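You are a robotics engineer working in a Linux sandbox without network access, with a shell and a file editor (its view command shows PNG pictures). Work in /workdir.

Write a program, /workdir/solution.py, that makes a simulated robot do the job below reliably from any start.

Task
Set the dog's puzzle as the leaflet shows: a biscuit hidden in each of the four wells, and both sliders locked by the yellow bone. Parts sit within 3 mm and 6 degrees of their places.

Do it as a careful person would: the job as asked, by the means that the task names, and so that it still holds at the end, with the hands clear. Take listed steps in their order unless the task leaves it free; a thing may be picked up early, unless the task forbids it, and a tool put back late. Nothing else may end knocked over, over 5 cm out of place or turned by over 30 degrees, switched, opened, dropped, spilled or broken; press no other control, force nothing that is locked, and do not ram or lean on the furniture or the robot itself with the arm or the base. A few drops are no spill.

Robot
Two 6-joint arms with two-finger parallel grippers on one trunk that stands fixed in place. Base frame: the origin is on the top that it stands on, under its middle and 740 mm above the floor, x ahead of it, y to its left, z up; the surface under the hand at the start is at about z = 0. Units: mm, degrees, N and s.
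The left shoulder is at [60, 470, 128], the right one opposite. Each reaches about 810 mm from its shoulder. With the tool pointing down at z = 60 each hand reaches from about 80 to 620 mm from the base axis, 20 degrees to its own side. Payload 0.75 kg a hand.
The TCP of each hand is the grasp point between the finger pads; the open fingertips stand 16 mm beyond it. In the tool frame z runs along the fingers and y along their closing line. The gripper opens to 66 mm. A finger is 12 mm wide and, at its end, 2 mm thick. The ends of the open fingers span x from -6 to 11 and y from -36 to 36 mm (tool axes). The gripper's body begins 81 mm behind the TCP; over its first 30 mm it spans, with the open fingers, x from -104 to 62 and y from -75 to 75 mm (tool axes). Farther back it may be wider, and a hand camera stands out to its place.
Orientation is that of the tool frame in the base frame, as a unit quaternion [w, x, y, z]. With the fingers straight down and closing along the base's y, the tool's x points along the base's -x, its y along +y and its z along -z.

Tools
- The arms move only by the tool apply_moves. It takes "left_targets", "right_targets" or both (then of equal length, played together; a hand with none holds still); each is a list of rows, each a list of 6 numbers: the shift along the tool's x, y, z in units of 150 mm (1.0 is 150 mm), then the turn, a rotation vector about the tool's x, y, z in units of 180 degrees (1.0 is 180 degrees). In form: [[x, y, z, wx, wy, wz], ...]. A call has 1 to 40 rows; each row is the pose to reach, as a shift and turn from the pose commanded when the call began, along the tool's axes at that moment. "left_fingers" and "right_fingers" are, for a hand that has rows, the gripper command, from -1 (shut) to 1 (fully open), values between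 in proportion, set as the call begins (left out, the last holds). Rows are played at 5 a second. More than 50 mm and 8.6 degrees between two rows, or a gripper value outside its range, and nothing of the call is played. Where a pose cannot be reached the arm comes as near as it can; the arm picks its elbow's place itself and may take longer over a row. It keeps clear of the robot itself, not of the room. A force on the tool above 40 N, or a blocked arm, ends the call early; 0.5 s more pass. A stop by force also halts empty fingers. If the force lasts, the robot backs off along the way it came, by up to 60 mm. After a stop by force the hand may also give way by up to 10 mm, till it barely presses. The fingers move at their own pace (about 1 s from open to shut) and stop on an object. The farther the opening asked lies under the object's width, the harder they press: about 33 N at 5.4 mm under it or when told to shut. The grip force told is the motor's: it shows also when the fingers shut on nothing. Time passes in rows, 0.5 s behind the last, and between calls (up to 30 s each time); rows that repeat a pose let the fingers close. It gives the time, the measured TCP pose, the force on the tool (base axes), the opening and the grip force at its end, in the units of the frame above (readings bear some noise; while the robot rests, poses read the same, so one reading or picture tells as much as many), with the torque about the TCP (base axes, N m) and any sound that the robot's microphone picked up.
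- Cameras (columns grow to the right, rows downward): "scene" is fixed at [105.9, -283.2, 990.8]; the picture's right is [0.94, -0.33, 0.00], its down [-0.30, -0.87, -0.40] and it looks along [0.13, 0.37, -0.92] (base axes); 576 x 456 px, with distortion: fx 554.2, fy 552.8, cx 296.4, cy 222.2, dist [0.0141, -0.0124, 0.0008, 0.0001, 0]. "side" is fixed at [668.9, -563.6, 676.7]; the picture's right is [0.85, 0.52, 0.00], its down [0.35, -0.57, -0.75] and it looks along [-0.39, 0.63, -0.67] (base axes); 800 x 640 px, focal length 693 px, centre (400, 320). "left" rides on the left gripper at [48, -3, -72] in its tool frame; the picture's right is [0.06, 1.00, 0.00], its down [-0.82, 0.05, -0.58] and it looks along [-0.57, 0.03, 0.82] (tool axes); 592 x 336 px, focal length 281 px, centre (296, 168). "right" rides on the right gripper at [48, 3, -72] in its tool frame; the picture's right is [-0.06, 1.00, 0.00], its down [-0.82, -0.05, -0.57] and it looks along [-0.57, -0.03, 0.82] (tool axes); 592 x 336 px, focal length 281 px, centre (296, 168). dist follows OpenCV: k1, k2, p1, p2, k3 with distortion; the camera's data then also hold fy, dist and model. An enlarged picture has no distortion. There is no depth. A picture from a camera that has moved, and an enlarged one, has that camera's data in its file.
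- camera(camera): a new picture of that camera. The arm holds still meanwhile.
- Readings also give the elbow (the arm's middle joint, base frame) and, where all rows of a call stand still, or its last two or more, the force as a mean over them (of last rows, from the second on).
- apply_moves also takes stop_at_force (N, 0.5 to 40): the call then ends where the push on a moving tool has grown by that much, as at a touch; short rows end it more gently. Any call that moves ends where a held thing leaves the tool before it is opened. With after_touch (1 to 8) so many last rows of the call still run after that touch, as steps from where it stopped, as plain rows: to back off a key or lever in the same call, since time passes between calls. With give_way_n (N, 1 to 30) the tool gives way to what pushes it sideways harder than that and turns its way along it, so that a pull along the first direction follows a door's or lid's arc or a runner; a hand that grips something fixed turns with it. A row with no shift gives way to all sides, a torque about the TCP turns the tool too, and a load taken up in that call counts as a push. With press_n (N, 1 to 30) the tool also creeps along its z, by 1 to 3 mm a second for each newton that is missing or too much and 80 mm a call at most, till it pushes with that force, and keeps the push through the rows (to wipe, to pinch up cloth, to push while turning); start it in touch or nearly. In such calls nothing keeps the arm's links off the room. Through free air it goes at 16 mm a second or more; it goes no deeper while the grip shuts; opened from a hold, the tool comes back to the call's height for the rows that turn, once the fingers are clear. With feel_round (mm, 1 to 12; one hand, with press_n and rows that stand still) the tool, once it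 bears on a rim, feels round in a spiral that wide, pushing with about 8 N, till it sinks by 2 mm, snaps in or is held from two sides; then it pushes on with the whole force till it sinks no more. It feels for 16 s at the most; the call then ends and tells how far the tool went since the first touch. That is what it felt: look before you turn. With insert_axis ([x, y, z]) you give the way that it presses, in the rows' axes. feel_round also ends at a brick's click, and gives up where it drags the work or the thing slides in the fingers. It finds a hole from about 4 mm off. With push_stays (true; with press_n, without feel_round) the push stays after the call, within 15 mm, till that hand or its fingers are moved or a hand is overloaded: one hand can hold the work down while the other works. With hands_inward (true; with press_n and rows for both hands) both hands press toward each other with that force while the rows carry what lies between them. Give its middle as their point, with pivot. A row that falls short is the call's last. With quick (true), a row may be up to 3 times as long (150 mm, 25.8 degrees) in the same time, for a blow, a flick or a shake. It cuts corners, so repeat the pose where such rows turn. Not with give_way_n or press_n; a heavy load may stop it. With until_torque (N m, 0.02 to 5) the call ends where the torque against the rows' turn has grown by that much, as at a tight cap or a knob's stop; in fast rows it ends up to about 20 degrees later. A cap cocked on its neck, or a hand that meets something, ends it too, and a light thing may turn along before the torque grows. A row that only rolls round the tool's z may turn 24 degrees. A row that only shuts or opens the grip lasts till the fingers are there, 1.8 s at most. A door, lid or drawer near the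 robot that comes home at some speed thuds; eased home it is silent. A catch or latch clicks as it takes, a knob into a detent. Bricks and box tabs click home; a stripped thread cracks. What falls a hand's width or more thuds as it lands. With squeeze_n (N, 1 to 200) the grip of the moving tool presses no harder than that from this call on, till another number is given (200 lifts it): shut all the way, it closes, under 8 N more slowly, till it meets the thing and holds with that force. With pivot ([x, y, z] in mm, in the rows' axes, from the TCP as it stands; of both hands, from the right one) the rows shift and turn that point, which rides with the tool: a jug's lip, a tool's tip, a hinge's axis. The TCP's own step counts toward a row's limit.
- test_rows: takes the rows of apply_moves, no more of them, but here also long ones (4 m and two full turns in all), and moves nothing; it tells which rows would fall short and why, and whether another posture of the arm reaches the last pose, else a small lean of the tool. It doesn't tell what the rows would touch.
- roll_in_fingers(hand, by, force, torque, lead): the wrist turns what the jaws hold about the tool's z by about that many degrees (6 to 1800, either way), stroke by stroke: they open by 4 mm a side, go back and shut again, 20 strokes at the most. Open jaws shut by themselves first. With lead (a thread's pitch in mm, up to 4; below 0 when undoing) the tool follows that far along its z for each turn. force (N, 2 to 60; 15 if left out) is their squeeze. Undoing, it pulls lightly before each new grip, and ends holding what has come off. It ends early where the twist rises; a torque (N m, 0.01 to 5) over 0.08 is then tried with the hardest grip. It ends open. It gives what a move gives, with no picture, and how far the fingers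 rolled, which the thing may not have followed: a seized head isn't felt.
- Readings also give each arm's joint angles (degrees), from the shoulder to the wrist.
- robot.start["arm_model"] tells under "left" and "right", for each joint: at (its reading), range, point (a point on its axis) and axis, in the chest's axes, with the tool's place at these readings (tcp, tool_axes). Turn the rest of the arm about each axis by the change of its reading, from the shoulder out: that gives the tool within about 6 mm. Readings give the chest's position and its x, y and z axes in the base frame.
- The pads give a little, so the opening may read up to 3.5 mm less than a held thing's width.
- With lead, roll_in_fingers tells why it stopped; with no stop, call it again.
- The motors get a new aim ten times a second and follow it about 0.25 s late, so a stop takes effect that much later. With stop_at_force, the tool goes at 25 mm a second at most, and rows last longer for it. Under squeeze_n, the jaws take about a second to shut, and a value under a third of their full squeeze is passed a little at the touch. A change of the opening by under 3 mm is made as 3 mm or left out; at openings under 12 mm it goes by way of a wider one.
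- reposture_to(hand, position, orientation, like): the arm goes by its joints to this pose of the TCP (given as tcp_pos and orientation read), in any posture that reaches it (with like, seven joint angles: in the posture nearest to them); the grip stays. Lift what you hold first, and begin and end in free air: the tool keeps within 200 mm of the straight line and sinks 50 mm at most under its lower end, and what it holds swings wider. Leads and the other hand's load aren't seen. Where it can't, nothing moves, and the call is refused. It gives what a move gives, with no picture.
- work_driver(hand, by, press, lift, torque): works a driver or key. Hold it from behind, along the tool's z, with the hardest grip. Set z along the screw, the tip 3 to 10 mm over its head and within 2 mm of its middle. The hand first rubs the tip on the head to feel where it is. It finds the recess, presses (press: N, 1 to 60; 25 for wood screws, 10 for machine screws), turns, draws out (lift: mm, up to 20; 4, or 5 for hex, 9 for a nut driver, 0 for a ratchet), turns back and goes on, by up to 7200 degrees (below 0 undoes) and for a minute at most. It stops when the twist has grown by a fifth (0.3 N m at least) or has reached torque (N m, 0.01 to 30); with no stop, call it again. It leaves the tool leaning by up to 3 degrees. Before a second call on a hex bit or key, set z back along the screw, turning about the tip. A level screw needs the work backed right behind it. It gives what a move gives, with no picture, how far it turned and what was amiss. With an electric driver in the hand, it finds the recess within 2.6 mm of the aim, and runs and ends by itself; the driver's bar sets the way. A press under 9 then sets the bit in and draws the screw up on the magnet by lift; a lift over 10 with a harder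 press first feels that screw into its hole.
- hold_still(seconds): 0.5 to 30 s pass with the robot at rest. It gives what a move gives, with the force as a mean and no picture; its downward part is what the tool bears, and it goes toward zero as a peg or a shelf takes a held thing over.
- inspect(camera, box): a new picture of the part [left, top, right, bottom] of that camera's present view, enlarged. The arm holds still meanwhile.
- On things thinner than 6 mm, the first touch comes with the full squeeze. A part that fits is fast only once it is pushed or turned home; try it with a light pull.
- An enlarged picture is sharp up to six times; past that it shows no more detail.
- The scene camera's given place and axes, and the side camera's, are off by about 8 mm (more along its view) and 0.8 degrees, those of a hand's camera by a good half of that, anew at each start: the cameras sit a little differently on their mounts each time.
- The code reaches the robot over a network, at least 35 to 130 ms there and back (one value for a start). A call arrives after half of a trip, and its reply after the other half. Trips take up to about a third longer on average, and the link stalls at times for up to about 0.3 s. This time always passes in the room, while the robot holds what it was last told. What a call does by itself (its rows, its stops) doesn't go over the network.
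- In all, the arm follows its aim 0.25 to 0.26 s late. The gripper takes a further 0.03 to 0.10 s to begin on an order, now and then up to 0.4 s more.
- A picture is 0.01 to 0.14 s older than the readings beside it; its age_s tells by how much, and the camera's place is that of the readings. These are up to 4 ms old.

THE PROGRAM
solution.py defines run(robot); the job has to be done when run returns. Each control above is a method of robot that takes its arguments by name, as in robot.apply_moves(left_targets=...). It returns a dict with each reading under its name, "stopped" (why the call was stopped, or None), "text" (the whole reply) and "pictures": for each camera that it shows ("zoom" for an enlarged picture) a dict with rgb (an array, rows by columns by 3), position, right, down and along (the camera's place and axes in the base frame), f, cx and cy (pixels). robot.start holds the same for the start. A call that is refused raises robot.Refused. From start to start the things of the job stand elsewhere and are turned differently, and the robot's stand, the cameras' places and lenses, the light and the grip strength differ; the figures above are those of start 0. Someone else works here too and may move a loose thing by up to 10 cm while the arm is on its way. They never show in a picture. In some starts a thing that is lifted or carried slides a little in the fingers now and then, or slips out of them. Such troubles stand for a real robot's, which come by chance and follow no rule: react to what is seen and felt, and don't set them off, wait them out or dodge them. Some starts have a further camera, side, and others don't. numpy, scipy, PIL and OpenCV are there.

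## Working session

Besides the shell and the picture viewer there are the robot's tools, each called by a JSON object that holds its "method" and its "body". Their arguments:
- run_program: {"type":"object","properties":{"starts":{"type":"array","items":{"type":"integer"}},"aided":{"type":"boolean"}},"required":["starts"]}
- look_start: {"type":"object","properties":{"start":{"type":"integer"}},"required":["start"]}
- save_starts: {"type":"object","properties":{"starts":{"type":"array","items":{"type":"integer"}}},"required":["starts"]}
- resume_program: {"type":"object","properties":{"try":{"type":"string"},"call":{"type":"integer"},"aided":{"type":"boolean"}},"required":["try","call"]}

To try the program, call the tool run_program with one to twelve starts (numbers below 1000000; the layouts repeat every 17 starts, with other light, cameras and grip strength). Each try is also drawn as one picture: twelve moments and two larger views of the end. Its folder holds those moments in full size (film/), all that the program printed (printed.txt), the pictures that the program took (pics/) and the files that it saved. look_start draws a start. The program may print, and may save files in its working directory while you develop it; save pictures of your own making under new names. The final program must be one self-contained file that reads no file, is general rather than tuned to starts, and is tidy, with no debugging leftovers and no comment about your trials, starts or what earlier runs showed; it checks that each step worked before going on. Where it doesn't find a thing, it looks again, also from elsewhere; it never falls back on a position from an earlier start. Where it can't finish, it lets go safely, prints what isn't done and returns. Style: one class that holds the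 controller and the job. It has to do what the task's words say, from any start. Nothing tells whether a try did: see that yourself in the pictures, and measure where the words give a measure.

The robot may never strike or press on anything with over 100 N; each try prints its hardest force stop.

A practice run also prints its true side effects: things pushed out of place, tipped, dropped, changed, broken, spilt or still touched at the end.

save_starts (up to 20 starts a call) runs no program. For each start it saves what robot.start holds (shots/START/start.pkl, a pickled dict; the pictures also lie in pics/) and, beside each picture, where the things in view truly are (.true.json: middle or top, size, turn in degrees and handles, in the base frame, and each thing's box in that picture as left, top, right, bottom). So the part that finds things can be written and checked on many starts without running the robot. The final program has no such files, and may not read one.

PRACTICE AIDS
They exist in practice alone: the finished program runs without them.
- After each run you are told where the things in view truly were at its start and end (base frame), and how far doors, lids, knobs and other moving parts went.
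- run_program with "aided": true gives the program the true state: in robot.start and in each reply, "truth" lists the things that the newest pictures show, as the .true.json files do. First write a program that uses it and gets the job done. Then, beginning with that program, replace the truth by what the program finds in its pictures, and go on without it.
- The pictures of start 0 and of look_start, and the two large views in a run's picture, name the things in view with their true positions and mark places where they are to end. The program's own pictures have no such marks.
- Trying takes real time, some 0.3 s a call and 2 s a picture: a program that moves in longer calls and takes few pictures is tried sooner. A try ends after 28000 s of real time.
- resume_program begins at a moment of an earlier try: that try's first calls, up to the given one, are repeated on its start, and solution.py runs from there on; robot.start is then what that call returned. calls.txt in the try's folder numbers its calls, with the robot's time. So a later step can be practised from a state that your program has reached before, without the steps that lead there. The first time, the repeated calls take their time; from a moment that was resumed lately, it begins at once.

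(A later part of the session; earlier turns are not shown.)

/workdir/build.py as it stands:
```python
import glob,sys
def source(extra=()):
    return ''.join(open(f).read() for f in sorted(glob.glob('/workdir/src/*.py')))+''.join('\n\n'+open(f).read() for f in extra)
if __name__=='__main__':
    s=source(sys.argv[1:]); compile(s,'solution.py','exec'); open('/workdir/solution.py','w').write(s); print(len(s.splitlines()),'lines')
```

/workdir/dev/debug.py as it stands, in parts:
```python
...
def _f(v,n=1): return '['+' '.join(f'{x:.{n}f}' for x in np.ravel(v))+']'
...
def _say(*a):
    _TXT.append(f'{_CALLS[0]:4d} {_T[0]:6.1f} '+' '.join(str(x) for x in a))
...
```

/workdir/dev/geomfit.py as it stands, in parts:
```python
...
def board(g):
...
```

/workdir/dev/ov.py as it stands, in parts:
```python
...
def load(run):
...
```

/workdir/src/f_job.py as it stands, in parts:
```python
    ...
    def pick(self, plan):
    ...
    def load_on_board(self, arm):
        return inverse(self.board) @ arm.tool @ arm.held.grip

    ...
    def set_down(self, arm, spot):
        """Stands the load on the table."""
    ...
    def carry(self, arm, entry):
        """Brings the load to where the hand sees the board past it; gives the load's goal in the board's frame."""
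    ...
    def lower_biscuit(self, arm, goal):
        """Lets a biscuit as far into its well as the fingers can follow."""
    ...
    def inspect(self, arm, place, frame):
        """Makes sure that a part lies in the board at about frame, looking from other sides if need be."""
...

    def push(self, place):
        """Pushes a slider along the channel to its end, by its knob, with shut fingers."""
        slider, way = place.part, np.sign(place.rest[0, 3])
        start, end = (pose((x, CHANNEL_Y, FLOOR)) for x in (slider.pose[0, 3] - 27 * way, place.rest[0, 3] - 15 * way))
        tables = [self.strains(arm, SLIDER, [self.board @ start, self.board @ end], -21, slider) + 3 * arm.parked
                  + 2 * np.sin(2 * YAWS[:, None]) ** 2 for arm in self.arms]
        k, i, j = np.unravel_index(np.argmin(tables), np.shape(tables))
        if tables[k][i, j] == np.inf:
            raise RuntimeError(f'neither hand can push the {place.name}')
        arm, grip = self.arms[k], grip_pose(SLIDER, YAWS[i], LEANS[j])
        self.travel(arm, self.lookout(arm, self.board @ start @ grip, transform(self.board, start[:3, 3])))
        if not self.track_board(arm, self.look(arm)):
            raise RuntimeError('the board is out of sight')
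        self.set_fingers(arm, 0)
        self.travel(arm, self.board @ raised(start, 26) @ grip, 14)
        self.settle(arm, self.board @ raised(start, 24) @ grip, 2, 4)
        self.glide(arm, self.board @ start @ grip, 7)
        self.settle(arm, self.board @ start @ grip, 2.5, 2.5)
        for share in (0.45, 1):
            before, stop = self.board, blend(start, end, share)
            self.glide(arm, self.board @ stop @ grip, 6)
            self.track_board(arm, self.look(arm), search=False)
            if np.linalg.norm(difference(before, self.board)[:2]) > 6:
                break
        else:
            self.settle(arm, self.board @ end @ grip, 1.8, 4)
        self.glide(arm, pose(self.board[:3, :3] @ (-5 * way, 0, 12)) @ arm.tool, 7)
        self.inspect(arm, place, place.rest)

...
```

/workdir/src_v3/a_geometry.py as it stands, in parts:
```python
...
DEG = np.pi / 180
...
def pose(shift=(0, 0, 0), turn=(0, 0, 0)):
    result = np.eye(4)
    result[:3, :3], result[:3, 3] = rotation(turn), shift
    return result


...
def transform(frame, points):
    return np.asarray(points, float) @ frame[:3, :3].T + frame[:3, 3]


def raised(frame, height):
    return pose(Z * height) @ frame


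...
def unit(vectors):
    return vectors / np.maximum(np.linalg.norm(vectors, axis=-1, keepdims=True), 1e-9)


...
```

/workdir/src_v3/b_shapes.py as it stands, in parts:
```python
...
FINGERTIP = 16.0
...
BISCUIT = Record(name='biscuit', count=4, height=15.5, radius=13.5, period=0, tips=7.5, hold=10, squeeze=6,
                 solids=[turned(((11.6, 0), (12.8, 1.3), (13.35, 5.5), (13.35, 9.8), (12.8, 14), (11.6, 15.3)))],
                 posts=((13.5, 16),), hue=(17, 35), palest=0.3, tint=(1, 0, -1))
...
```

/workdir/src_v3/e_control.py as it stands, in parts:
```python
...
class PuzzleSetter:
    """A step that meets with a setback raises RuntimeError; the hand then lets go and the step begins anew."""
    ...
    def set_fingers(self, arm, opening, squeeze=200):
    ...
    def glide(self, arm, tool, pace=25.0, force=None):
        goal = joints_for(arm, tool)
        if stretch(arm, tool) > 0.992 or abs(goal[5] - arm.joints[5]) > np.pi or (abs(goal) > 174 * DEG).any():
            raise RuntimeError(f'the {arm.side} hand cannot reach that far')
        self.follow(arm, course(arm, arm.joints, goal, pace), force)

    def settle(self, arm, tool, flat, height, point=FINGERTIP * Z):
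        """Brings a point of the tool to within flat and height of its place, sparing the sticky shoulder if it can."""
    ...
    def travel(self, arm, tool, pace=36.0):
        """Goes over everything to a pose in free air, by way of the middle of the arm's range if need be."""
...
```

```bash
cd /workdir && python3 -c "
import json,glob
t=json.load(open(glob.glob('shots/0/pics/*scene.true.json')[0] if glob.glob('shots/0/pics/*scene.true.json') else glob.glob('shots/*/**/*.true.json',recursive=True)[0]))
print(json.dumps(t)[:2500])"; cat dev/t_bis2.py; sed -n 1,200p runs/016_start23/trace.txt | sed -n 30,110p
```

```text
{"time_s": 0.0, "things": [{"name": "dog puzzle board", "centre": [356.0, 23.0, 21.0], "size": [210.0, 184.0, 42.0], "yaw": -84.0, "tilt": 0, "foot_top_z": [0.0, 42.0], "box": [312, 185, 416, 319]}, {"name": "dog biscuit", "centre": [188.0, 38.0, 8.0], "size": [26.0, 26.0, 16.0], "yaw": -76.0, "tilt": 0, "foot_top_z": [0.0, 16.0], "box": [283, 263, 297, 278]}, {"name": "dog biscuit", "centre": [165.0, 224.0, 8.0], "size": [26.0, 26.0, 16.0], "yaw": 82.0, "tilt": 0, "foot_top_z": [0.0, 16.0], "box": [244, 184, 258, 198]}, {"name": "dog biscuit", "centre": [162.0, 106.0, 8.0], "size": [26.0, 26.0, 16.0], "yaw": 42.0, "tilt": 0, "foot_top_z": [0.0, 16.0], "box": [259, 236, 273, 250]}, {"name": "dog biscuit", "centre": [262.0, 236.0, 8.0], "size": [26.0, 26.0, 16.0], "yaw": 154.0, "tilt": 0, "foot_top_z": [0.0, 16.0], "box": [287, 165, 301, 179]}, {"name": "blue slider", "centre": [369.0, 212.0, 18.0], "size": [52.0, 50.0, 35.0], "yaw": 172.0, "tilt": 0, "foot_top_z": [0.0, 35.0], "box": [333, 156, 362, 182]}, {"name": "blue slider", "centre": [378.0, -181.0, 18.0], "size": [52.0, 50.0, 35.0], "yaw": -9.0, "tilt": 0, "foot_top_z": [0.0, 35.0], "box": [437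, 334, 449, 363]}, {"name": "yellow bone block", "centre": [193.0, -121.0, 17.0], "size": [56.0, 50.0, 34.0], "yaw": 39.0, "tilt": 0, "foot_top_z": [0.0, 34.0], "box": [301, 330, 341, 372]}, {"name": "red round cover", "centre": [471.0, -257.0, 26.0], "size": [50.0, 50.0, 52.0], "yaw": 173.0, "tilt": 0, "foot_top_z": [0.0, 52.0], "box": [482, 359, 513, 389]}, {"name": "green square cover", "centre": [506.0, 126.0, 20.0], "size": [46.0, 46.0, 40.0], "yaw": -180.0, "tilt": 0, "foot_top_z": [0.0, 40.0], "box": [411, 169, 443, 198]}, {"name": "leaflet", "centre": [645.0, 67.0, 133.0], "size": [420.0, 193.0, 265.0], "yaw": -90.0, "tilt": 0, "foot_top_z": [0.0, 265.0], "box": [415, 11, 595, 302]}]}
from ov import *
import re
for run in sorted(sum((glob.glob(f'/workdir/runs/{a}_start*') for a in sys.argv[1:]),[])):
    run=run.split('/')[-1]; L,m=load(run); lines=open(f'/workdir/runs/{run}/trace.txt').read().splitlines()
    for i,line in enumerate(lines):
        if 'INSPECT bis' not in line or 'release' not in ''.join(lines[i-9:i]): continue
        c=int(line.split()[0]); d=np.array(re.search(r'\[(.*?)\]',line).group(1).split(),float)[:3]
        prev=max(k for k in L if k<c and L[k]['held']); lp=L[prev]; T=inverse(lp['board'])@lp['tool']; P=T@lp['held'][1]
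        w=min(WELLS,key=lambda w:np.hypot(*(P[:2,3]-w))); mv=np.r_[w,0]+d-P[:3,3]; mv[2]=0
        ax=unit(T[:3,0]*(1,1,0)); ay=unit(T[:3,1]*(1,1,0))
        bm=re.search(r'\[(.*?)\]',[l for l in lines[i-3:i] if 'board True' in l][-1]).group(1).split()[:2]
        print(run[-7:],c,'off %.1f moved x %.1f y %.1f'%(np.hypot(*d[:2]),mv@ax,mv@ay),'z %.1f lean %.0f'%(P[2,3],np.arcsin(-T[2,0])/DEG),'grip',lp['held'][1][:3,3],'board',bm)
  45   84.4       glide 7 miss [-1.7 1.6 -0.3] stretch 0.49
  46   84.4       fit biscuit share 1.00 n 64 match 0.99 seen 0.93 [0.3 -0.6 -1.2 -0.1 -0.0 0.0]
  48   86.9     settle True 2 calls miss [-0.9 0.2 -0.6] [-0.1 -0.1 0.3]
  51   90.1       fit biscuit share 1.00 n 70 match 0.98 seen 0.92 [-0.1 -1.1 -1.5 -0.0 -0.0 0.0]
  51   90.1   picked span 25.4 grip err [0.0 0.2 0.3 0.0 0.3 -0.1]
  52   92.3       glide 18 miss [0.8 0.0 0.8] stretch 0.54
  53   97.7       travel 28 miss [-3.1 -0.1 -9.3] low 88 stretch 0.87
  54   97.7       fitbis 1 share 0.97 n 92
  54   97.7     grip change [-0.1 -0.1 0.2 0.0 -0.0 0.0] 25.4
  54   97.7       boardfit share 0.98 n 373 [0.1 0.0 0.1 0.1 0.1 0.0]
  54   97.7     board True [-0.7 -0.2 -0.4 0.0 0.1 -0.0]
  55   99.6       travel 14 miss [0.2 1.4 -3.1] low 40 stretch 0.83
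  56  100.8     settle True 1 calls miss [-0.2 0.6 -0.7] [-0.5 -0.1 0.0]
  57  100.8       fitbis 1 share 0.98 n 92
  57  100.8     grip change [-0.0 0.0 0.2 -0.0 -0.0 0.0] 25.4
  57  100.8       boardfit share 0.93 n 217 [0.1 0.1 0.1 0.1 0.1 0.0]
  57  100.8     board True [-0.4 -0.1 -0.2 0.0 0.0 -0.1]
  58  102.5       glide 4 miss [-1.2 -0.7 -0.3] stretch 0.83
  62  107.3     settle True 4 calls miss [-0.2 0.3 -0.3] [0.2 0.2 -0.0]
  63  107.3       fitbis 1 share 0.97 n 91
  63  107.3     grip change [-0.1 0.0 0.2 0.0 -0.0 0.0] 25.4
  63  107.3       boardfit share 0.95 n 189 [0.1 0.1 0.1 0.1 0.1 0.1]
  63  107.3     board True [-0.2 0.2 -0.2 0.0 0.0 0.0]
  63  107.3     release at [0.3 -0.2 -0.1] rot [0.3 0.0 -0.1] way None lead [-0.3 0.4 -1.1 0.3 -0.4 -0.3]
  65  110.0       glide 18 miss [-0.4 1.7 -6.5] stretch 0.85
  67  112.6       travel 20 miss [-1.2 0.6 -1.0] low 89 stretch 0.88
  68  112.6       boardfit share 0.97 n 483 [0.1 0.0 0.1 0.1 0.1 0.0]
  68  112.6     board True [0.5 0.1 -0.7 0.0 0.1 0.0]
  68  112.6   INSPECT biscuit share 0.85 n 34 hug 0.00 afloat 0 [2.8 -1.3 -0.0 -0.0 -0.0 0.0] true [3.7 -0.9 0.0] tilt 0 yaw 0
  68  112.6 PLAN biscuit left [188 132] -> [-52 46]  yaw 300 lean 10 cost 1.7
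  70  119.3       travel 36 miss [1.0 -1.5 8.1] low 85 stretch 0.55
  72  121.5       travel 16 miss [1.3 -2.9 1.8] low 29 stretch 0.57
  73  121.5       fit biscuit share 1.00 n 72 match 0.98 seen 0.97 [-0.8 -0.2 -0.8 -0.0 0.0 -0.0]
  76  125.2     settle True 2 calls miss [-0.5 -0.9 -0.4] [0.0 0.2 -0.2]
  77  126.8       glide 7 miss [-2.1 -0.4 0.3] stretch 0.56
  78  126.8       fit biscuit share 0.92 n 78 match 0.98 seen 0.98 [0.2 -0.7 -0.6 -0.0 -0.0 0.0]
  80  129.3     settle True 2 calls miss [-0.0 1.0 -0.1] [0.1 0.0 -0.1]
  83  132.5       fit biscuit share 0.98 n 55 match 0.99 seen 0.92 [1.0 0.3 0.1 -0.0 -0.0 0.0]
  83  132.5   picked span 25.7 grip err [-0.4 0.6 0.0 -0.1 0.1 -0.0]
  84  134.7       glide 18 miss [1.0 -1.8 -0.1] stretch 0.61
  85  136.9       travel 28 miss [-1.8 1.7 -6.0] low 88 stretch 0.80
  86  136.9       fitbis 1 share 0.95 n 92
  86  136.9     grip change [-0.1 0.2 0.1 -0.1 -0.0 -0.0] 25.7
  86  136.9       boardfit share 1.00 n 488 [0.1 0.1 0.1 0.1 0.1 0.0]
  86  136.9     board True [0.3 -0.3 0.4 -0.0 0.1 -0.0]
  87  138.8       travel 14 miss [-1.0 -2.1 -0.7] low 43 stretch 0.81
  88  140.0       glide 10 miss [-0.2 0.8 -0.8] stretch 0.81
  88  140.0     settle True 1 calls miss [-0.2 0.8 -0.7] [0.2 -0.0 -0.1]
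  89  140.0       fitbis 1 share 0.97 n 94
  89  140.0     grip change [-0.2 0.1 0.2 -0.1 -0.1 -0.0] 25.7
  89  140.0       boardfit share 0.96 n 305 [0.1 0.1 0.1 0.0 0.1 0.1]
  89  140.0     board True [-0.6 -0.0 0.7 -0.0 -0.0 -0.0]
  93  144.9     settle True 4 calls miss [0.5 -0.7 0.3] [-0.1 -0.1 0.1]
  94  144.9       fitbis 1 share 0.88 n 86
  94  144.9     grip change [-0.1 0.1 0.1 -0.1 -0.0 0.0] 25.7
  94  144.9       boardfit share 0.96 n 298 [0.1 0.1 0.1 0.0 0.1 0.1]
  94  144.9     board True [0.0 0.0 0.6 -0.0 -0.0 -0.0]
  95  146.2     settle True 1 calls miss [-0.6 0.1 0.2] [0.0 0.1 0.4]
  96  146.2       fitbis 1 share 0.91 n 89
  96  146.2     grip change [-0.0 0.1 0.1 -0.1 -0.0 0.0] 25.7
  96  146.2       boardfit share 0.95 n 297 [0.1 0.1 0.1 0.0 0.1 0.1]
  96  146.2     board True [0.0 0.0 0.7 -0.0 -0.0 0.0]
  97  147.9       glide 4 miss [-0.5 -0.9 -0.2] stretch 0.81
 100  151.5     settle True 3 calls miss [0.6 0.1 0.3] [0.4 -0.1 0.1]
 101  151.5       fitbis 1 share 0.92 n 90
 101  151.5     grip change [-0.0 0.1 0.1 -0.1 -0.0 0.0] 25.7
 101  151.5       boardfit share 0.95 n 273 [0.1 0.1 0.1 0.0 0.1 0.1]
 101  151.5     board True [-0.3 0.1 0.5 -0.0 -0.0 -0.1]
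 102  152.8     settle True 1 calls miss [0.4 -0.6 -1.0] [0.0 0.1 0.2]
 103  152.8       fitbis 1 share 0.97 n 94
 103  152.8     grip change [-0.0 0.1 0.1 -0.0 -0.0 0.0] 25.7
 103  152.8       boardfit share 0.96 n 261 [0.1 0.1 0.1 0.0 0.1 0.1]
 103  152.8     board True [0.1 0.1 0.6 -0.0 -0.0 -0.0]
 103  152.8     release at [0.2 -1.0 -1.2] rot [-0.1 -0.0 0.2] way None lead [0.1 0.1 -0.3 0.5 -0.5 -0.3]
 105  155.3       glide 18 miss [0.1 0.6 -4.6] stretch 0.82
 107  158.2       travel 20 miss [-0.3 -0.1 1.7] low 89 stretch 0.79
 108  158.2       boardfit share 1.00 n 567 [0.1 0.1 0.1 0.1 0.1 0.0]
 108  158.2     board True [0.8 -0.1 0.7 0.0 0.0 0.1]
 108  158.2   INSPECT biscuit share 1.00 n 40 hug 0.00 afloat 0 [-0.8 -1.5 0.0 -0.0 -0.0 0.0] true [-1.0 -0.8 0.0] tilt 0 yaw 0
 108  158.2 PLAN biscuit left [324 211] -> [56 -40]  yaw 315 lean 20 cost 3.9
 110  162.2       travel 36 miss [4.2 1.2 8.3] low 88 stretch 0.49
```

View /workdir/start0/pics/000_side.png

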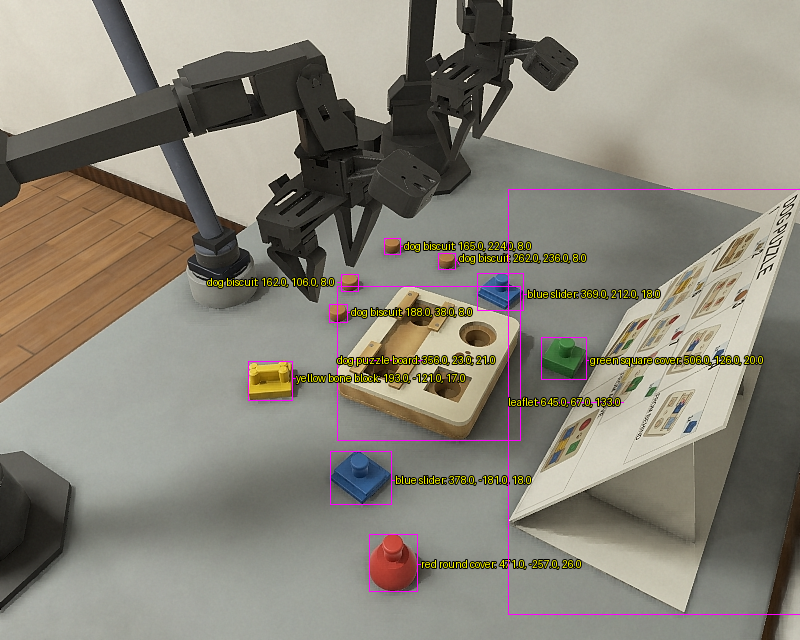

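```bash
cd /workdir/dev && python3 t_bis2.py 015 016 | sort -k4 -n -r | awk '{print}' | head -100
```

```text
start21 165 off 4.8 moved x -5.1 y 0.2 z 25.7 lean 25 grip [ 8.97 -0.17 23.21] board ['-0.1', '0.1']
start35 176 off 4.5 moved x -4.5 y -1.1 z 26.1 lean 30 grip [  8.15   0.12  20.22] board ['-0.3', '0.3']
start34 90 off 4.1 moved x -4.3 y 1.1 z 29.0 lean 6 grip [  1.44   0.06  18.56] board ['-0.1', '0.1']
start33 85 off 3.5 moved x -1.9 y -3.3 z 25.2 lean 21 grip [ 9.24 -0.01 21.24] board ['-1.1', '0.2']
start17 87 off 3.5 moved x -0.1 y 3.1 z 25.9 lean 10 grip [ 4.31 -0.07 22.03] board ['-0.0', '0.1']
start25 53 off 3.1 moved x 3.0 y -1.2 z 24.2 lean 0 grip [ 3.40 -0.03 23.14] board ['-0.1', '0.2']
start25 106 off 3.1 moved x 0.0 y 3.3 z 25.5 lean 9 grip [ 1.44 -0.08 22.11] board ['-0.3', '-0.3']
start23 68 off 3.1 moved x 3.1 y -0.3 z 23.6 lean 0 grip [  1.83   0.07  22.83] board ['0.5', '0.1']
start27 60 off 3.0 moved x 1.1 y 2.0 z 23.7 lean -0 grip [  2.15   0.20  23.24] board ['-0.5', '-0.7']
start27 170 off 3.0 moved x -3.7 y 0.8 z 30.4 lean -20 grip [-2.72  0.11 22.72] board ['-0.5', '-1.2']
start30 93 off 2.9 moved x -1.9 y -1.1 z 26.4 lean 9 grip [  1.89   0.05  20.59] board ['0.3', '0.1']
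start22 83 off 2.9 moved x 1.3 y 2.7 z 24.8 lean 0 grip [ 0.80 -0.14 22.44] board ['0.2', '0.3']
start28 58 off 2.8 moved x -1.2 y -2.3 z 24.8 lean 0 grip [ 4.91 -0.04 22.14] board ['-1.3', '0.3']
start27 131 off 2.7 moved x -0.5 y -3.5 z 25.3 lean 10 grip [  5.02   0.11  22.90] board ['-0.1', '-0.7']
start24 165 off 2.6 moved x 2.5 y -0.1 z 26.7 lean 29 grip [ 7.50 -0.11 19.51] board ['-0.1', '0.3']
start15 212 off 2.6 moved x 1.1 y -0.1 z 27.3 lean 20 grip [ 4.68 -0.11 21.33] board ['-1.3', '-0.5']
start22 118 off 2.5 moved x -3.2 y 0.4 z 23.0 lean -10 grip [-0.74 -0.15 23.36] board ['0.2', '0.1']
start18 196 off 2.5 moved x -1.5 y 0.0 z 27.4 lean 29 grip [  5.43   0.00  21.57] board ['-0.3', '0.3']
start31 68 off 2.4 moved x -0.0 y -0.9 z 24.2 lean -2 grip [  3.10   0.05  21.76] board ['-0.0', '-0.3']
start29 86 off 2.3 moved x -1.6 y -0.9 z 26.4 lean 10 grip [ 3.41 -0.07 21.36] board ['-0.4', '-0.2']
start36 135 off 2.2 moved x 0.6 y 1.4 z 25.8 lean 21 grip [  5.10   0.06  22.71] board ['-0.3', '-0.0']
start26 56 off 2.2 moved x -0.1 y -1.4 z 22.6 lean -0 grip [-0.74 -0.04 22.39] board ['-0.6', '-0.7']
start24 100 off 2.2 moved x -0.8 y -0.7 z 25.3 lean 20 grip [  5.63   0.05  22.09] board ['-0.2', '0.2']
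start19 183 off 2.2 moved x -1.1 y -3.1 z 26.0 lean 17 grip [ 5.16 -0.15 22.20] board ['-0.2', '0.1']
start32 168 off 2.1 moved x 2.4 y 0.8 z 27.1 lean 15 grip [  5.52   0.04  20.39] board ['-0.9', '-0.2']
start33 175 off 1.9 moved x 0.5 y 1.1 z 23.7 lean 0 grip [ 2.13 -0.04 22.06] board ['-2.1', '0.1']
start23 144 off 1.9 moved x -1.5 y -0.8 z 26.3 lean 20 grip [  5.36   0.01  20.47] board ['0.2', '0.3']
start23 131 off 1.9 moved x -1.1 y -0.2 z 23.9 lean 19 grip [ 7.34 -0.05 23.09] board ['0.3', '0.0']
start15 160 off 1.9 moved x 0.5 y 0.0 z 24.7 lean 27 grip [ 6.09 -0.40 22.73] board ['-0.6', '-0.1']
start28 89 off 1.8 moved x 0.8 y -1.2 z 25.6 lean 11 grip [  7.61   0.01  22.18] board ['-1.1', '0.5']
start25 133 off 1.8 moved x -1.4 y -0.6 z 23.1 lean 9 grip [ 3.53 -0.13 23.86] board ['-0.1', '-0.2']
start26 112 off 1.7 moved x 2.1 y -0.3 z 26.9 lean -20 grip [-2.49 -0.02 20.29] board ['0.1', '-0.7']
start23 108 off 1.7 moved x -0.8 y -0.9 z 23.9 lean 10 grip [ 4.71 -0.03 22.41] board ['0.8', '-0.1']
start21 90 off 1.7 moved x -1.1 y 0.0 z 26.2 lean 19 grip [ 5.51 -0.05 22.40] board ['-0.2', '-0.0']
start37 67 off 1.6 moved x -0.5 y 1.9 z 25.0 lean 0 grip [-0.12  0.08 21.69] board ['0.4', '-0.1']
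start21 61 off 1.6 moved x -1.9 y 0.3 z 24.9 lean 10 grip [ 4.53 -0.14 21.70] board ['-0.8', '-0.8']
start38 104 off 1.5 moved x -0.6 y 0.2 z 25.2 lean 20 grip [  6.34   0.02  21.87] board ['-0.4', '0.3']
start37 129 off 1.5 moved x -2.2 y -0.7 z 24.5 lean 11 grip [ 5.68 -0.06 22.09] board ['0.1', '0.6']
start31 178 off 1.5 moved x 0.8 y 0.1 z 25.2 lean 9 grip [ 4.53 -0.08 21.51] board ['-0.2', '-0.3']
start31 106 off 1.5 moved x 0.4 y -0.2 z 23.7 lean -0 grip [ 2.32 -0.09 22.07] board ['0.1', '-0.2']
start30 189 off 1.5 moved x -0.9 y -0.9 z 23.5 lean 0 grip [  1.49   0.00  22.67] board ['0.1', '0.3']
start28 124 off 1.5 moved x 1.0 y -1.5 z 25.7 lean 10 grip [ 5.79 -0.02 22.22] board ['-1.0', '0.2']
start18 64 off 1.5 moved x -0.8 y 0.2 z 24.5 lean 10 grip [ 7.83 -0.03 21.53] board ['0.3', '0.3']
start17 144 off 1.5 moved x -0.0 y 0.2 z 25.2 lean 20 grip [  6.29   0.14  22.18] board ['-0.3', '-0.3']
start33 122 off 1.4 moved x -0.7 y 0.3 z 28.3 lean 27 grip [  5.74   0.16  19.08] board ['-1.0', '0.7']
start18 158 off 1.4 moved x -0.7 y -0.0 z 28.5 lean 20 grip [  5.67   0.04  20.62] board ['0.5', '0.5']
start15 121 off 1.4 moved x 0.1 y -0.4 z 23.0 lean 9 grip [ 4.46 -0.18 22.77] board ['-3.7', '-1.1']
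start38 69 off 1.3 moved x -0.2 y -0.1 z 25.8 lean 10 grip [ 3.78 -0.00 22.17] board ['-1.0', '-0.3']
start34 150 off 1.3 moved x -0.9 y -0.8 z 25.7 lean 20 grip [  4.56   0.03  22.42] board ['-0.4', '0.3']
start21 119 off 1.3 moved x -1.1 y -0.0 z 24.8 lean 20 grip [  6.94   0.05  23.63] board ['-0.5', '-0.1']
start27 97 off 1.2 moved x -0.1 y -0.6 z 26.7 lean 10 grip [ 4.00 -0.04 21.02] board ['0.6', '-0.9']
start26 86 off 1.2 moved x 1.4 y -0.1 z 23.6 lean 10 grip [ 5.64 -0.01 24.54] board ['-0.1', '-0.2']
start24 136 off 1.2 moved x -0.1 y -0.2 z 22.4 lean 19 grip [  6.93   0.12  23.63] board ['0.7', '-0.5']
start15 70 off 1.2 moved x 0.1 y 0.1 z 25.7 lean 10 grip [ 2.83 -0.10 22.26] board ['-1.4', '-0.2']
start37 161 off 1.1 moved x -0.5 y -0.2 z 24.3 lean 10 grip [ 5.25 -0.18 22.59] board ['-0.1', '0.3']
start23 62 off 1.1 moved x 0.2 y 0.2 z 24.4 lean 0 grip [  2.52   0.08  22.99] board ['0.4', '0.2']
start22 56 off 1.1 moved x 0.1 y -0.4 z 22.3 lean -0 grip [ 0.67 -0.17 24.11] board ['-0.2', '0.0']
start19 124 off 1.1 moved x -3.0 y -0.6 z 27.7 lean 18 grip [  5.12   0.10  20.52] board ['-0.2', '0.2']
start37 96 off 1.0 moved x 0.3 y 0.0 z 25.7 lean 0 grip [-0.34 -0.10 21.15] board ['0.2', '0.2']
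start35 66 off 1.0 moved x -1.0 y 0.2 z 25.0 lean 9 grip [ 5.03 -0.06 21.43] board ['0.4', '0.3']
start32 91 off 1.0 moved x -0.1 y -0.4 z 28.2 lean 7 grip [ 3.66 -0.04 21.03] board ['-3.7', '-0.7']
start30 127 off 1.0 moved x -0.7 y 0.2 z 26.7 lean 19 grip [ 4.29 -0.11 20.79] board ['0.5', '-0.3']
start29 55 off 1.0 moved x -1.3 y 0.4 z 23.4 lean 0 grip [ 3.47 -0.07 23.55] board ['-0.5', '-0.0']
start28 151 off 1.0 moved x 0.2 y 0.5 z 22.1 lean -20 grip [-1.78 -0.03 24.23] board ['0.1', '0.5']
start26 141 off 1.0 moved x -1.5 y -0.2 z 25.8 lean 30 grip [  7.38   0.07  20.23] board ['-0.0', '-0.4']
start20 156 off 1.0 moved x -0.0 y -0.4 z 24.6 lean 10 grip [  4.81   0.04  21.39] board ['0.1', '0.3']
start38 179 off 0.9 moved x -1.0 y -0.2 z 24.3 lean 20 grip [ 6.80 -0.07 23.01] board ['-0.9', '-0.0']
start36 91 off 0.9 moved x -0.1 y 0.2 z 26.2 lean 9 grip [ 1.76 -0.02 22.14] board ['-0.4', '0.1']
start34 54 off 0.9 moved x -0.8 y -0.2 z 23.2 lean -2 grip [  4.25   0.12  23.16] board ['-0.1', '0.2']
start29 149 off 0.9 moved x -1.0 y 0.3 z 25.1 lean 20 grip [ 6.22 -0.09 21.42] board ['-0.5', '0.1']
start24 68 off 0.9 moved x -0.3 y -0.2 z 24.6 lean 10 grip [ 6.06 -0.04 22.38] board ['-0.0', '0.2']
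start20 85 off 0.9 moved x -0.1 y 1.6 z 25.0 lean -0 grip [  0.65   0.02  21.46] board ['0.2', '0.4']
start38 142 off 0.8 moved x -0.6 y 0.2 z 24.7 lean 20 grip [ 5.53 -0.00 23.36] board ['-0.1', '0.7']
start36 62 off 0.8 moved x -0.1 y 0.1 z 23.6 lean 11 grip [ 5.91 -0.13 22.97] board ['-0.2', '0.0']
start32 54 off 0.7 moved x 0.6 y 0.2 z 25.3 lean 10 grip [ 5.35 -0.04 22.07] board ['-1.5', '-0.1']
start25 80 off 0.7 moved x 0.6 y -0.8 z 25.9 lean -1 grip [ 1.55 -0.07 20.89] board ['-0.3', '-0.1']
start23 178 off 0.7 moved x 0.1 y 0.6 z 29.7 lean -20 grip [-1.89 -0.02 22.40] board ['0.1', '0.5']
start23 170 off 0.7 moved x -0.3 y 0.1 z 24.3 lean 19 grip [ 7.81 -0.05 22.04] board ['0.4', '-0.1']
start22 150 off 0.7 moved x -0.8 y -0.3 z 23.9 lean 20 grip [ 7.77 -0.04 22.49] board ['0.1', '0.6']
start35 136 off 0.6 moved x -0.3 y 1.8 z 29.9 lean 17 grip [ 6.08 -0.12 21.46] board ['0.2', '0.2']
start32 130 off 0.6 moved x 0.2 y 1.7 z 26.9 lean 20 grip [ 6.65 -0.01 21.16] board ['-1.1', '-0.3']
start30 59 off 0.6 moved x -0.2 y -0.3 z 22.7 lean -0 grip [  0.57   0.04  23.99] board ['0.3', '-0.0']
start20 58 off 0.6 moved x 0.4 y 0.3 z 23.1 lean 0 grip [ 2.31 -0.05 23.25] board ['-0.1', '0.5']
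start20 120 off 0.6 moved x -0.4 y -0.4 z 23.6 lean 10 grip [  4.67   0.01  22.68] board ['0.5', '0.7']
start19 54 off 0.6 moved x 0.3 y 0.2 z 24.6 lean 10 grip [ 4.53 -0.18 22.63] board ['-0.1', '0.1']
start19 85 off 0.5 moved x -0.3 y -0.0 z 28.2 lean 10 grip [ 5.69 -0.09 20.49] board ['-0.5', '-0.1']
start17 115 off 0.5 moved x 0.1 y -0.1 z 24.2 lean 9 grip [  5.79   0.06  23.45] board ['-0.2', '-0.2']
start36 192 off 0.4 moved x -1.5 y -0.7 z 26.5 lean 18 grip [ 5.43 -0.03 20.00] board ['-0.3', '-0.1']
start35 93 off 0.3 moved x 0.1 y 1.4 z 27.1 lean 19 grip [ 3.49 -0.12 20.11] board ['-0.1', '0.3']
start33 57 off 0.3 moved x 0.1 y -0.6 z 27.6 lean 9 grip [ 0.93 -0.02 20.27] board ['-0.1', '-0.5']
start29 113 off 0.3 moved x -0.2 y -0.6 z 26.5 lean 9 grip [ 0.83 -0.01 22.35] board ['-0.3', '0.0']
start17 53 off 0.3 moved x 0.0 y -0.6 z 26.0 lean -0 grip [ 2.86 -0.12 22.09] board ['-0.3', '0.1']
start34 116 off 0.2 moved x -0.4 y 0.0 z 26.6 lean 20 grip [ 5.74 -1.50 22.32] board ['-0.5', '-0.3']
start18 113 off 0.2 moved x 0.5 y 1.0 z 26.7 lean 14 grip [ 1.82 -0.12 20.59] board ['-0.0', '0.6']
start31 134 off 0.1 moved x 0.2 y -0.0 z 23.7 lean -0 grip [  2.62   0.03  22.38] board ['0.1', '-0.5']
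start23 95 off 0.1 moved x 0.1 y -0.2 z 24.4 lean 10 grip [  5.13   0.03  23.15] board ['1.7', '0.2']
```

```bash
cd /workdir && python3 - <<'E'
p='src/f_job.py'; s=open(p).read()
s=s.replace('''    def push(self, place):''','''    def drag(self, arm, place, tool, aim=np.zeros(3)):
        """Draws a biscuit to the middle of its well with the tips of the shut fingers, turned as tool is."""
        way = (place.rest - place.part.pose)[:3, 3] * (1, 1, 0) + aim
        tips = np.array([[2.7 + 5 * np.clip(-8 * tool[2, 0], -1, 1), 0, FINGERTIP]])

        def touching(share, height):
            point = place.part.pose[:3, 3] + (share - 0.7) * way + Z * (BISCUIT.height + height)
            return pose(transform(self.board, point) - transform(tool, tips[0])) @ tool

        self.set_fingers(arm, 0)
        self.travel(arm, touching(0, 24), 14)
        self.settle(arm, touching(0, 22), 2, 4)
        self.glide(arm, touching(0, 4), 6)
        self.settle(arm, touching(0, 4), 1.5, 2)
        self.glide(arm, touching(0, -1), 3, -2 * Z)
        start = arm.tool
        self.trace3(arm, touching(0, 0), tips[0])
        self.glide(arm, pose(self.board[:3, :3] @ way) @ start, 1.5, -2 * Z + self.board[:3, :3] @ unit(way))
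        self.trace3(arm, touching(1, 0), tips[0])
        self.glide(arm, raised(arm.tool, 22), 6)
        self.inspect(arm, place, place.rest)

    def push(self, place):''')
open(p,'w').write(s)
E
cat > dev/exp_drag.py <<'E'
PuzzleSetter.trace3=lambda s,arm,tool,p:_say('NOTE   tip',_f(s.board[:3,:3].T@(transform(arm.tool,p)-transform(tool,p))))
_rng=np.random.default_rng(int(time.time()*1000)%100000)
def _off(place): return (place.part.pose-place.rest)[:2,3]
def _bring(self, places):
    kind = places[0].kind
    plan = self.plan(kind, places)
    arm, place = plan.arm, plan.place
    self.pick(plan)
    if place is None:
        self.set_down(arm, plan.spot); return
    goal = self.carry(arm, place.entry)
    self.lower_biscuit(arm, goal)
    tool=arm.tool; at=self.load_on_board(arm)
    v=int(_rng.integers(3)); span, arm.held = arm.held.span, None
    if v==0: self.set_fingers(arm, span+7)
    if v==1: self.set_fingers(arm, span+7, 6)
    if v==2:
        self.set_fingers(arm, 0, 1); self.set_fingers(arm, arm.opening+4.5, 1)
    self.inspect(arm, place, place.rest)
    _say('NOTE REL',v,'moved %.1f'%np.linalg.norm((place.part.pose-at)[:2,3]),'z %.1f'%at[2,3])
    for k in range(2):
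        o=_off(place); aim=np.zeros(3) if np.linalg.norm(o)>2 else np.r_[-3.2*unit(o),0]
        self.drag(arm,place,tool,aim)
        _say('NOTE DRAG lean %.0f from'%(np.arcsin(-tool[2,0])/DEG),_f(o),'aim',_f(aim[:2]),'got',_f(_off(place)),'err %.1f'%np.linalg.norm(_off(place)-aim[:2]))
PuzzleSetter.bring=_bring
_und=PuzzleSetter.undone
PuzzleSetter.undone=lambda s:[p for p in _und(s) if p.kind is BISCUIT]
E
python3 build.py dev/debug.py dev/exp_drag.py
```

```text
1709 lines
```

{"method": "run_program", "body": {"starts": [0,1,4,16], "aided": true}}

```text
start 0: the program ran to its end; ended at 420 s after 287 calls; force stops 0; side effects: none; picture: runs/017_start0/film.png
truly, at the start (base frame, mm): dog puzzle board middle [356.0, 23.0, 21.0], turned -84.0 degrees; dog biscuit middle [188.0, 38.0, 8.0], turned -76.0 degrees; dog biscuit middle [165.0, 224.0, 8.0], turned 82.0 degrees; dog biscuit middle [162.0, 106.0, 8.0], turned 42.0 degrees; dog biscuit middle [262.0, 236.0, 8.0], turned 154.0 degrees; blue slider middle [369.0, 212.0, 18.0], turned 172.0 degrees; blue slider middle [378.0, -181.0, 18.0], turned -9.0 degrees; yellow bone block middle [193.0, -121.0, 17.0], turned 39.0 degrees; red round cover middle [471.0, -257.0, 26.0], turned 173.0 degrees; green square cover middle [506.0, 126.0, 20.0], turned -180.0 degrees; leaflet middle [645.0, 67.0, 133.0], turned -90.0 degrees
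truly, at the end (base frame, mm): dog puzzle board middle [356.0, 22.0, 21.0], turned -84.0 degrees; dog biscuit middle [323.0, -37.0, 22.0], turned -55.0 degrees; dog biscuit middle [399.0, 81.0, 17.0], turned 106.0 degrees; dog biscuit middle [323.0, -41.0, 43.0], turned 1.0 degrees; dog biscuit middle [308.0, 71.0, 17.0], turned 140.0 degrees; blue slider middle [369.0, 212.0, 18.0], turned 172.0 degrees; blue slider middle [378.0, -181.0, 18.0], turned -9.0 degrees; yellow bone block middle [193.0, -121.0, 17.0], turned 39.0 degrees; red round cover middle [471.0, -257.0, 26.0], turned 173.0 degrees; green square cover middle [506.0, 126.0, 20.0], turned -180.0 degrees
the biscuit under the second slider does not lie in its place
the biscuit under the second slider does not lie in its place
neither hand can bring a biscuit to its place
neither hand can bring a biscuit to its place
neither hand can bring a biscuit to its place
neither hand can bring a biscuit to its place
neither hand can bring a biscuit to its place
neither hand can bring a biscuit to its place
neither hand can bring a biscuit to its place
neither hand can bring a biscuit to its place
neither hand can bring a biscuit to its place
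neither hand can bring a biscuit to its place
neither hand can bring a biscuit to its place
neither hand can bring a biscuit to its place
 287  419.4 END cpu 55

start 1: the program ran to its end; ended at 385 s after 275 calls; force stops 0; side effects: none; picture: runs/017_start1/film.png
truly, at the start (base frame, mm): dog puzzle board middle [352.0, 49.0, 21.0], turned 12.0 degrees; dog biscuit middle [307.0, -190.0, 8.0], turned 6.0 degrees; dog biscuit middle [252.0, -252.0, 8.0], turned -2.0 degrees; dog biscuit middle [-2.0, -146.0, 8.0], turned 12.0 degrees; dog biscuit middle [4.0, -205.0, 8.0], turned 139.0 degrees; blue slider middle [108.0, -156.0, 18.0], turned 151.0 degrees; blue slider middle [82.0, 304.0, 18.0], turned 2.0 degrees; yellow bone block middle [198.0, 274.0, 17.0], turned 86.0 degrees; red round cover middle [151.0, 90.0, 26.0], turned 155.0 degrees; green square cover middle [378.0, -196.0, 20.0], turned -8.0 degrees
truly, at the end (base frame, mm): dog puzzle board middle [352.0, 49.0, 21.0], turned 12.0 degrees; dog biscuit middle [417.0, 17.0, 17.0], turned 33.0 degrees; dog biscuit middle [296.0, 82.0, 17.0], turned 26.0 degrees; dog biscuit middle [310.0, -3.0, 17.0], turned 10.0 degrees; dog biscuit middle [397.0, 102.0, 17.0], turned 180.0 degrees; blue slider middle [108.0, -156.0, 18.0], turned 151.0 degrees; blue slider middle [82.0, 304.0, 18.0], turned 2.0 degrees; yellow bone block middle [198.0, 274.0, 17.0], turned 86.0 degrees; red round cover middle [151.0, 90.0, 26.0], turned 155.0 degrees; green square cover middle [378.0, -196.0, 20.0], turned -8.0 degrees
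the biscuit is no longer where it was
 275  385.4 END cpu 17

start 4: the program ran to its end; ended at 400 s after 274 calls; force stops 0; side effects: none; picture: runs/017_start4/film.png
truly, at the start (base frame, mm): dog puzzle board middle [213.0, -97.0, 21.0], turned -180.0 degrees; dog biscuit middle [355.0, 61.0, 8.0], turned 12.0 degrees; dog biscuit middle [285.0, 185.0, 8.0], turned 50.0 degrees; dog biscuit middle [432.0, 24.0, 8.0], turned -33.0 degrees; dog biscuit middle [388.0, 210.0, 8.0], turned -165.0 degrees; blue slider middle [463.0, 124.0, 18.0], turned -3.0 degrees; blue slider middle [340.0, -245.0, 18.0], turned 166.0 degrees; yellow bone block middle [132.0, -323.0, 17.0], turned -28.0 degrees; red round cover middle [242.0, -277.0, 26.0], turned 33.0 degrees; green square cover middle [316.0, 308.0, 20.0], turned -15.0 degrees; leaflet middle [631.0, -97.0, 133.0], turned -90.0 degrees
truly, at the end (base frame, mm): dog puzzle board middle [213.0, -97.0, 21.0], turned -180.0 degrees; dog biscuit middle [157.0, -59.0, 17.0], turned 0.0 degrees; dog biscuit middle [165.0, -142.0, 17.0], turned 22.0 degrees; dog biscuit middle [267.0, -144.0, 17.0], turned -15.0 degrees; dog biscuit middle [265.0, -58.0, 17.0], turned 149.0 degrees; blue slider middle [463.0, 124.0, 18.0], turned -3.0 degrees; blue slider middle [340.0, -245.0, 18.0], turned 166.0 degrees; yellow bone block middle [132.0, -323.0, 17.0], turned -28.0 degrees; red round cover middle [242.0, -277.0, 26.0], turned 33.0 degrees; green square cover middle [316.0, 308.0, 20.0], turned -15.0 degrees
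 274  400.1 END cpu 16

start 16: the program ran to its end; ended at 387 s after 266 calls; force stops 0; side effects: none; picture: runs/017_start16/film.png
truly, at the start (base frame, mm): dog puzzle board middle [388.0, 234.0, 21.0], turned -40.0 degrees; dog biscuit middle [320.0, 28.0, 8.0], turned 47.0 degrees; dog biscuit middle [383.0, -62.0, 8.0], turned 52.0 degrees; dog biscuit middle [165.0, -92.0, 8.0], turned 159.0 degrees; dog biscuit middle [7.0, -116.0, 8.0], turned 15.0 degrees; blue slider middle [79.0, -105.0, 18.0], turned -135.0 degrees; blue slider middle [128.0, 210.0, 18.0], turned -107.0 degrees; yellow bone block middle [11.0, 284.0, 17.0], turned 123.0 degrees; red round cover middle [232.0, 28.0, 26.0], turned 85.0 degrees; green square cover middle [1.0, -221.0, 20.0], turned 117.0 degrees
truly, at the end (base frame, mm): dog puzzle board middle [387.0, 234.0, 21.0], turned -40.0 degrees; dog biscuit middle [380.0, 305.0, 17.0], turned 91.0 degrees; dog biscuit middle [318.0, 238.0, 17.0], turned -24.0 degrees; dog biscuit middle [402.0, 165.0, 17.0], turned 101.0 degrees; dog biscuit middle [455.0, 232.0, 17.0], turned -111.0 degrees; blue slider middle [79.0, -105.0, 18.0], turned -135.0 degrees; blue slider middle [128.0, 210.0, 18.0], turned -107.0 degrees; yellow bone block middle [11.0, 284.0, 17.0], turned 123.0 degrees; red round cover middle [232.0, 28.0, 26.0], turned 85.0 degrees; green square cover middle [1.0, -221.0, 20.0], turned 117.0 degrees
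 266  386.8 END cpu 14
```

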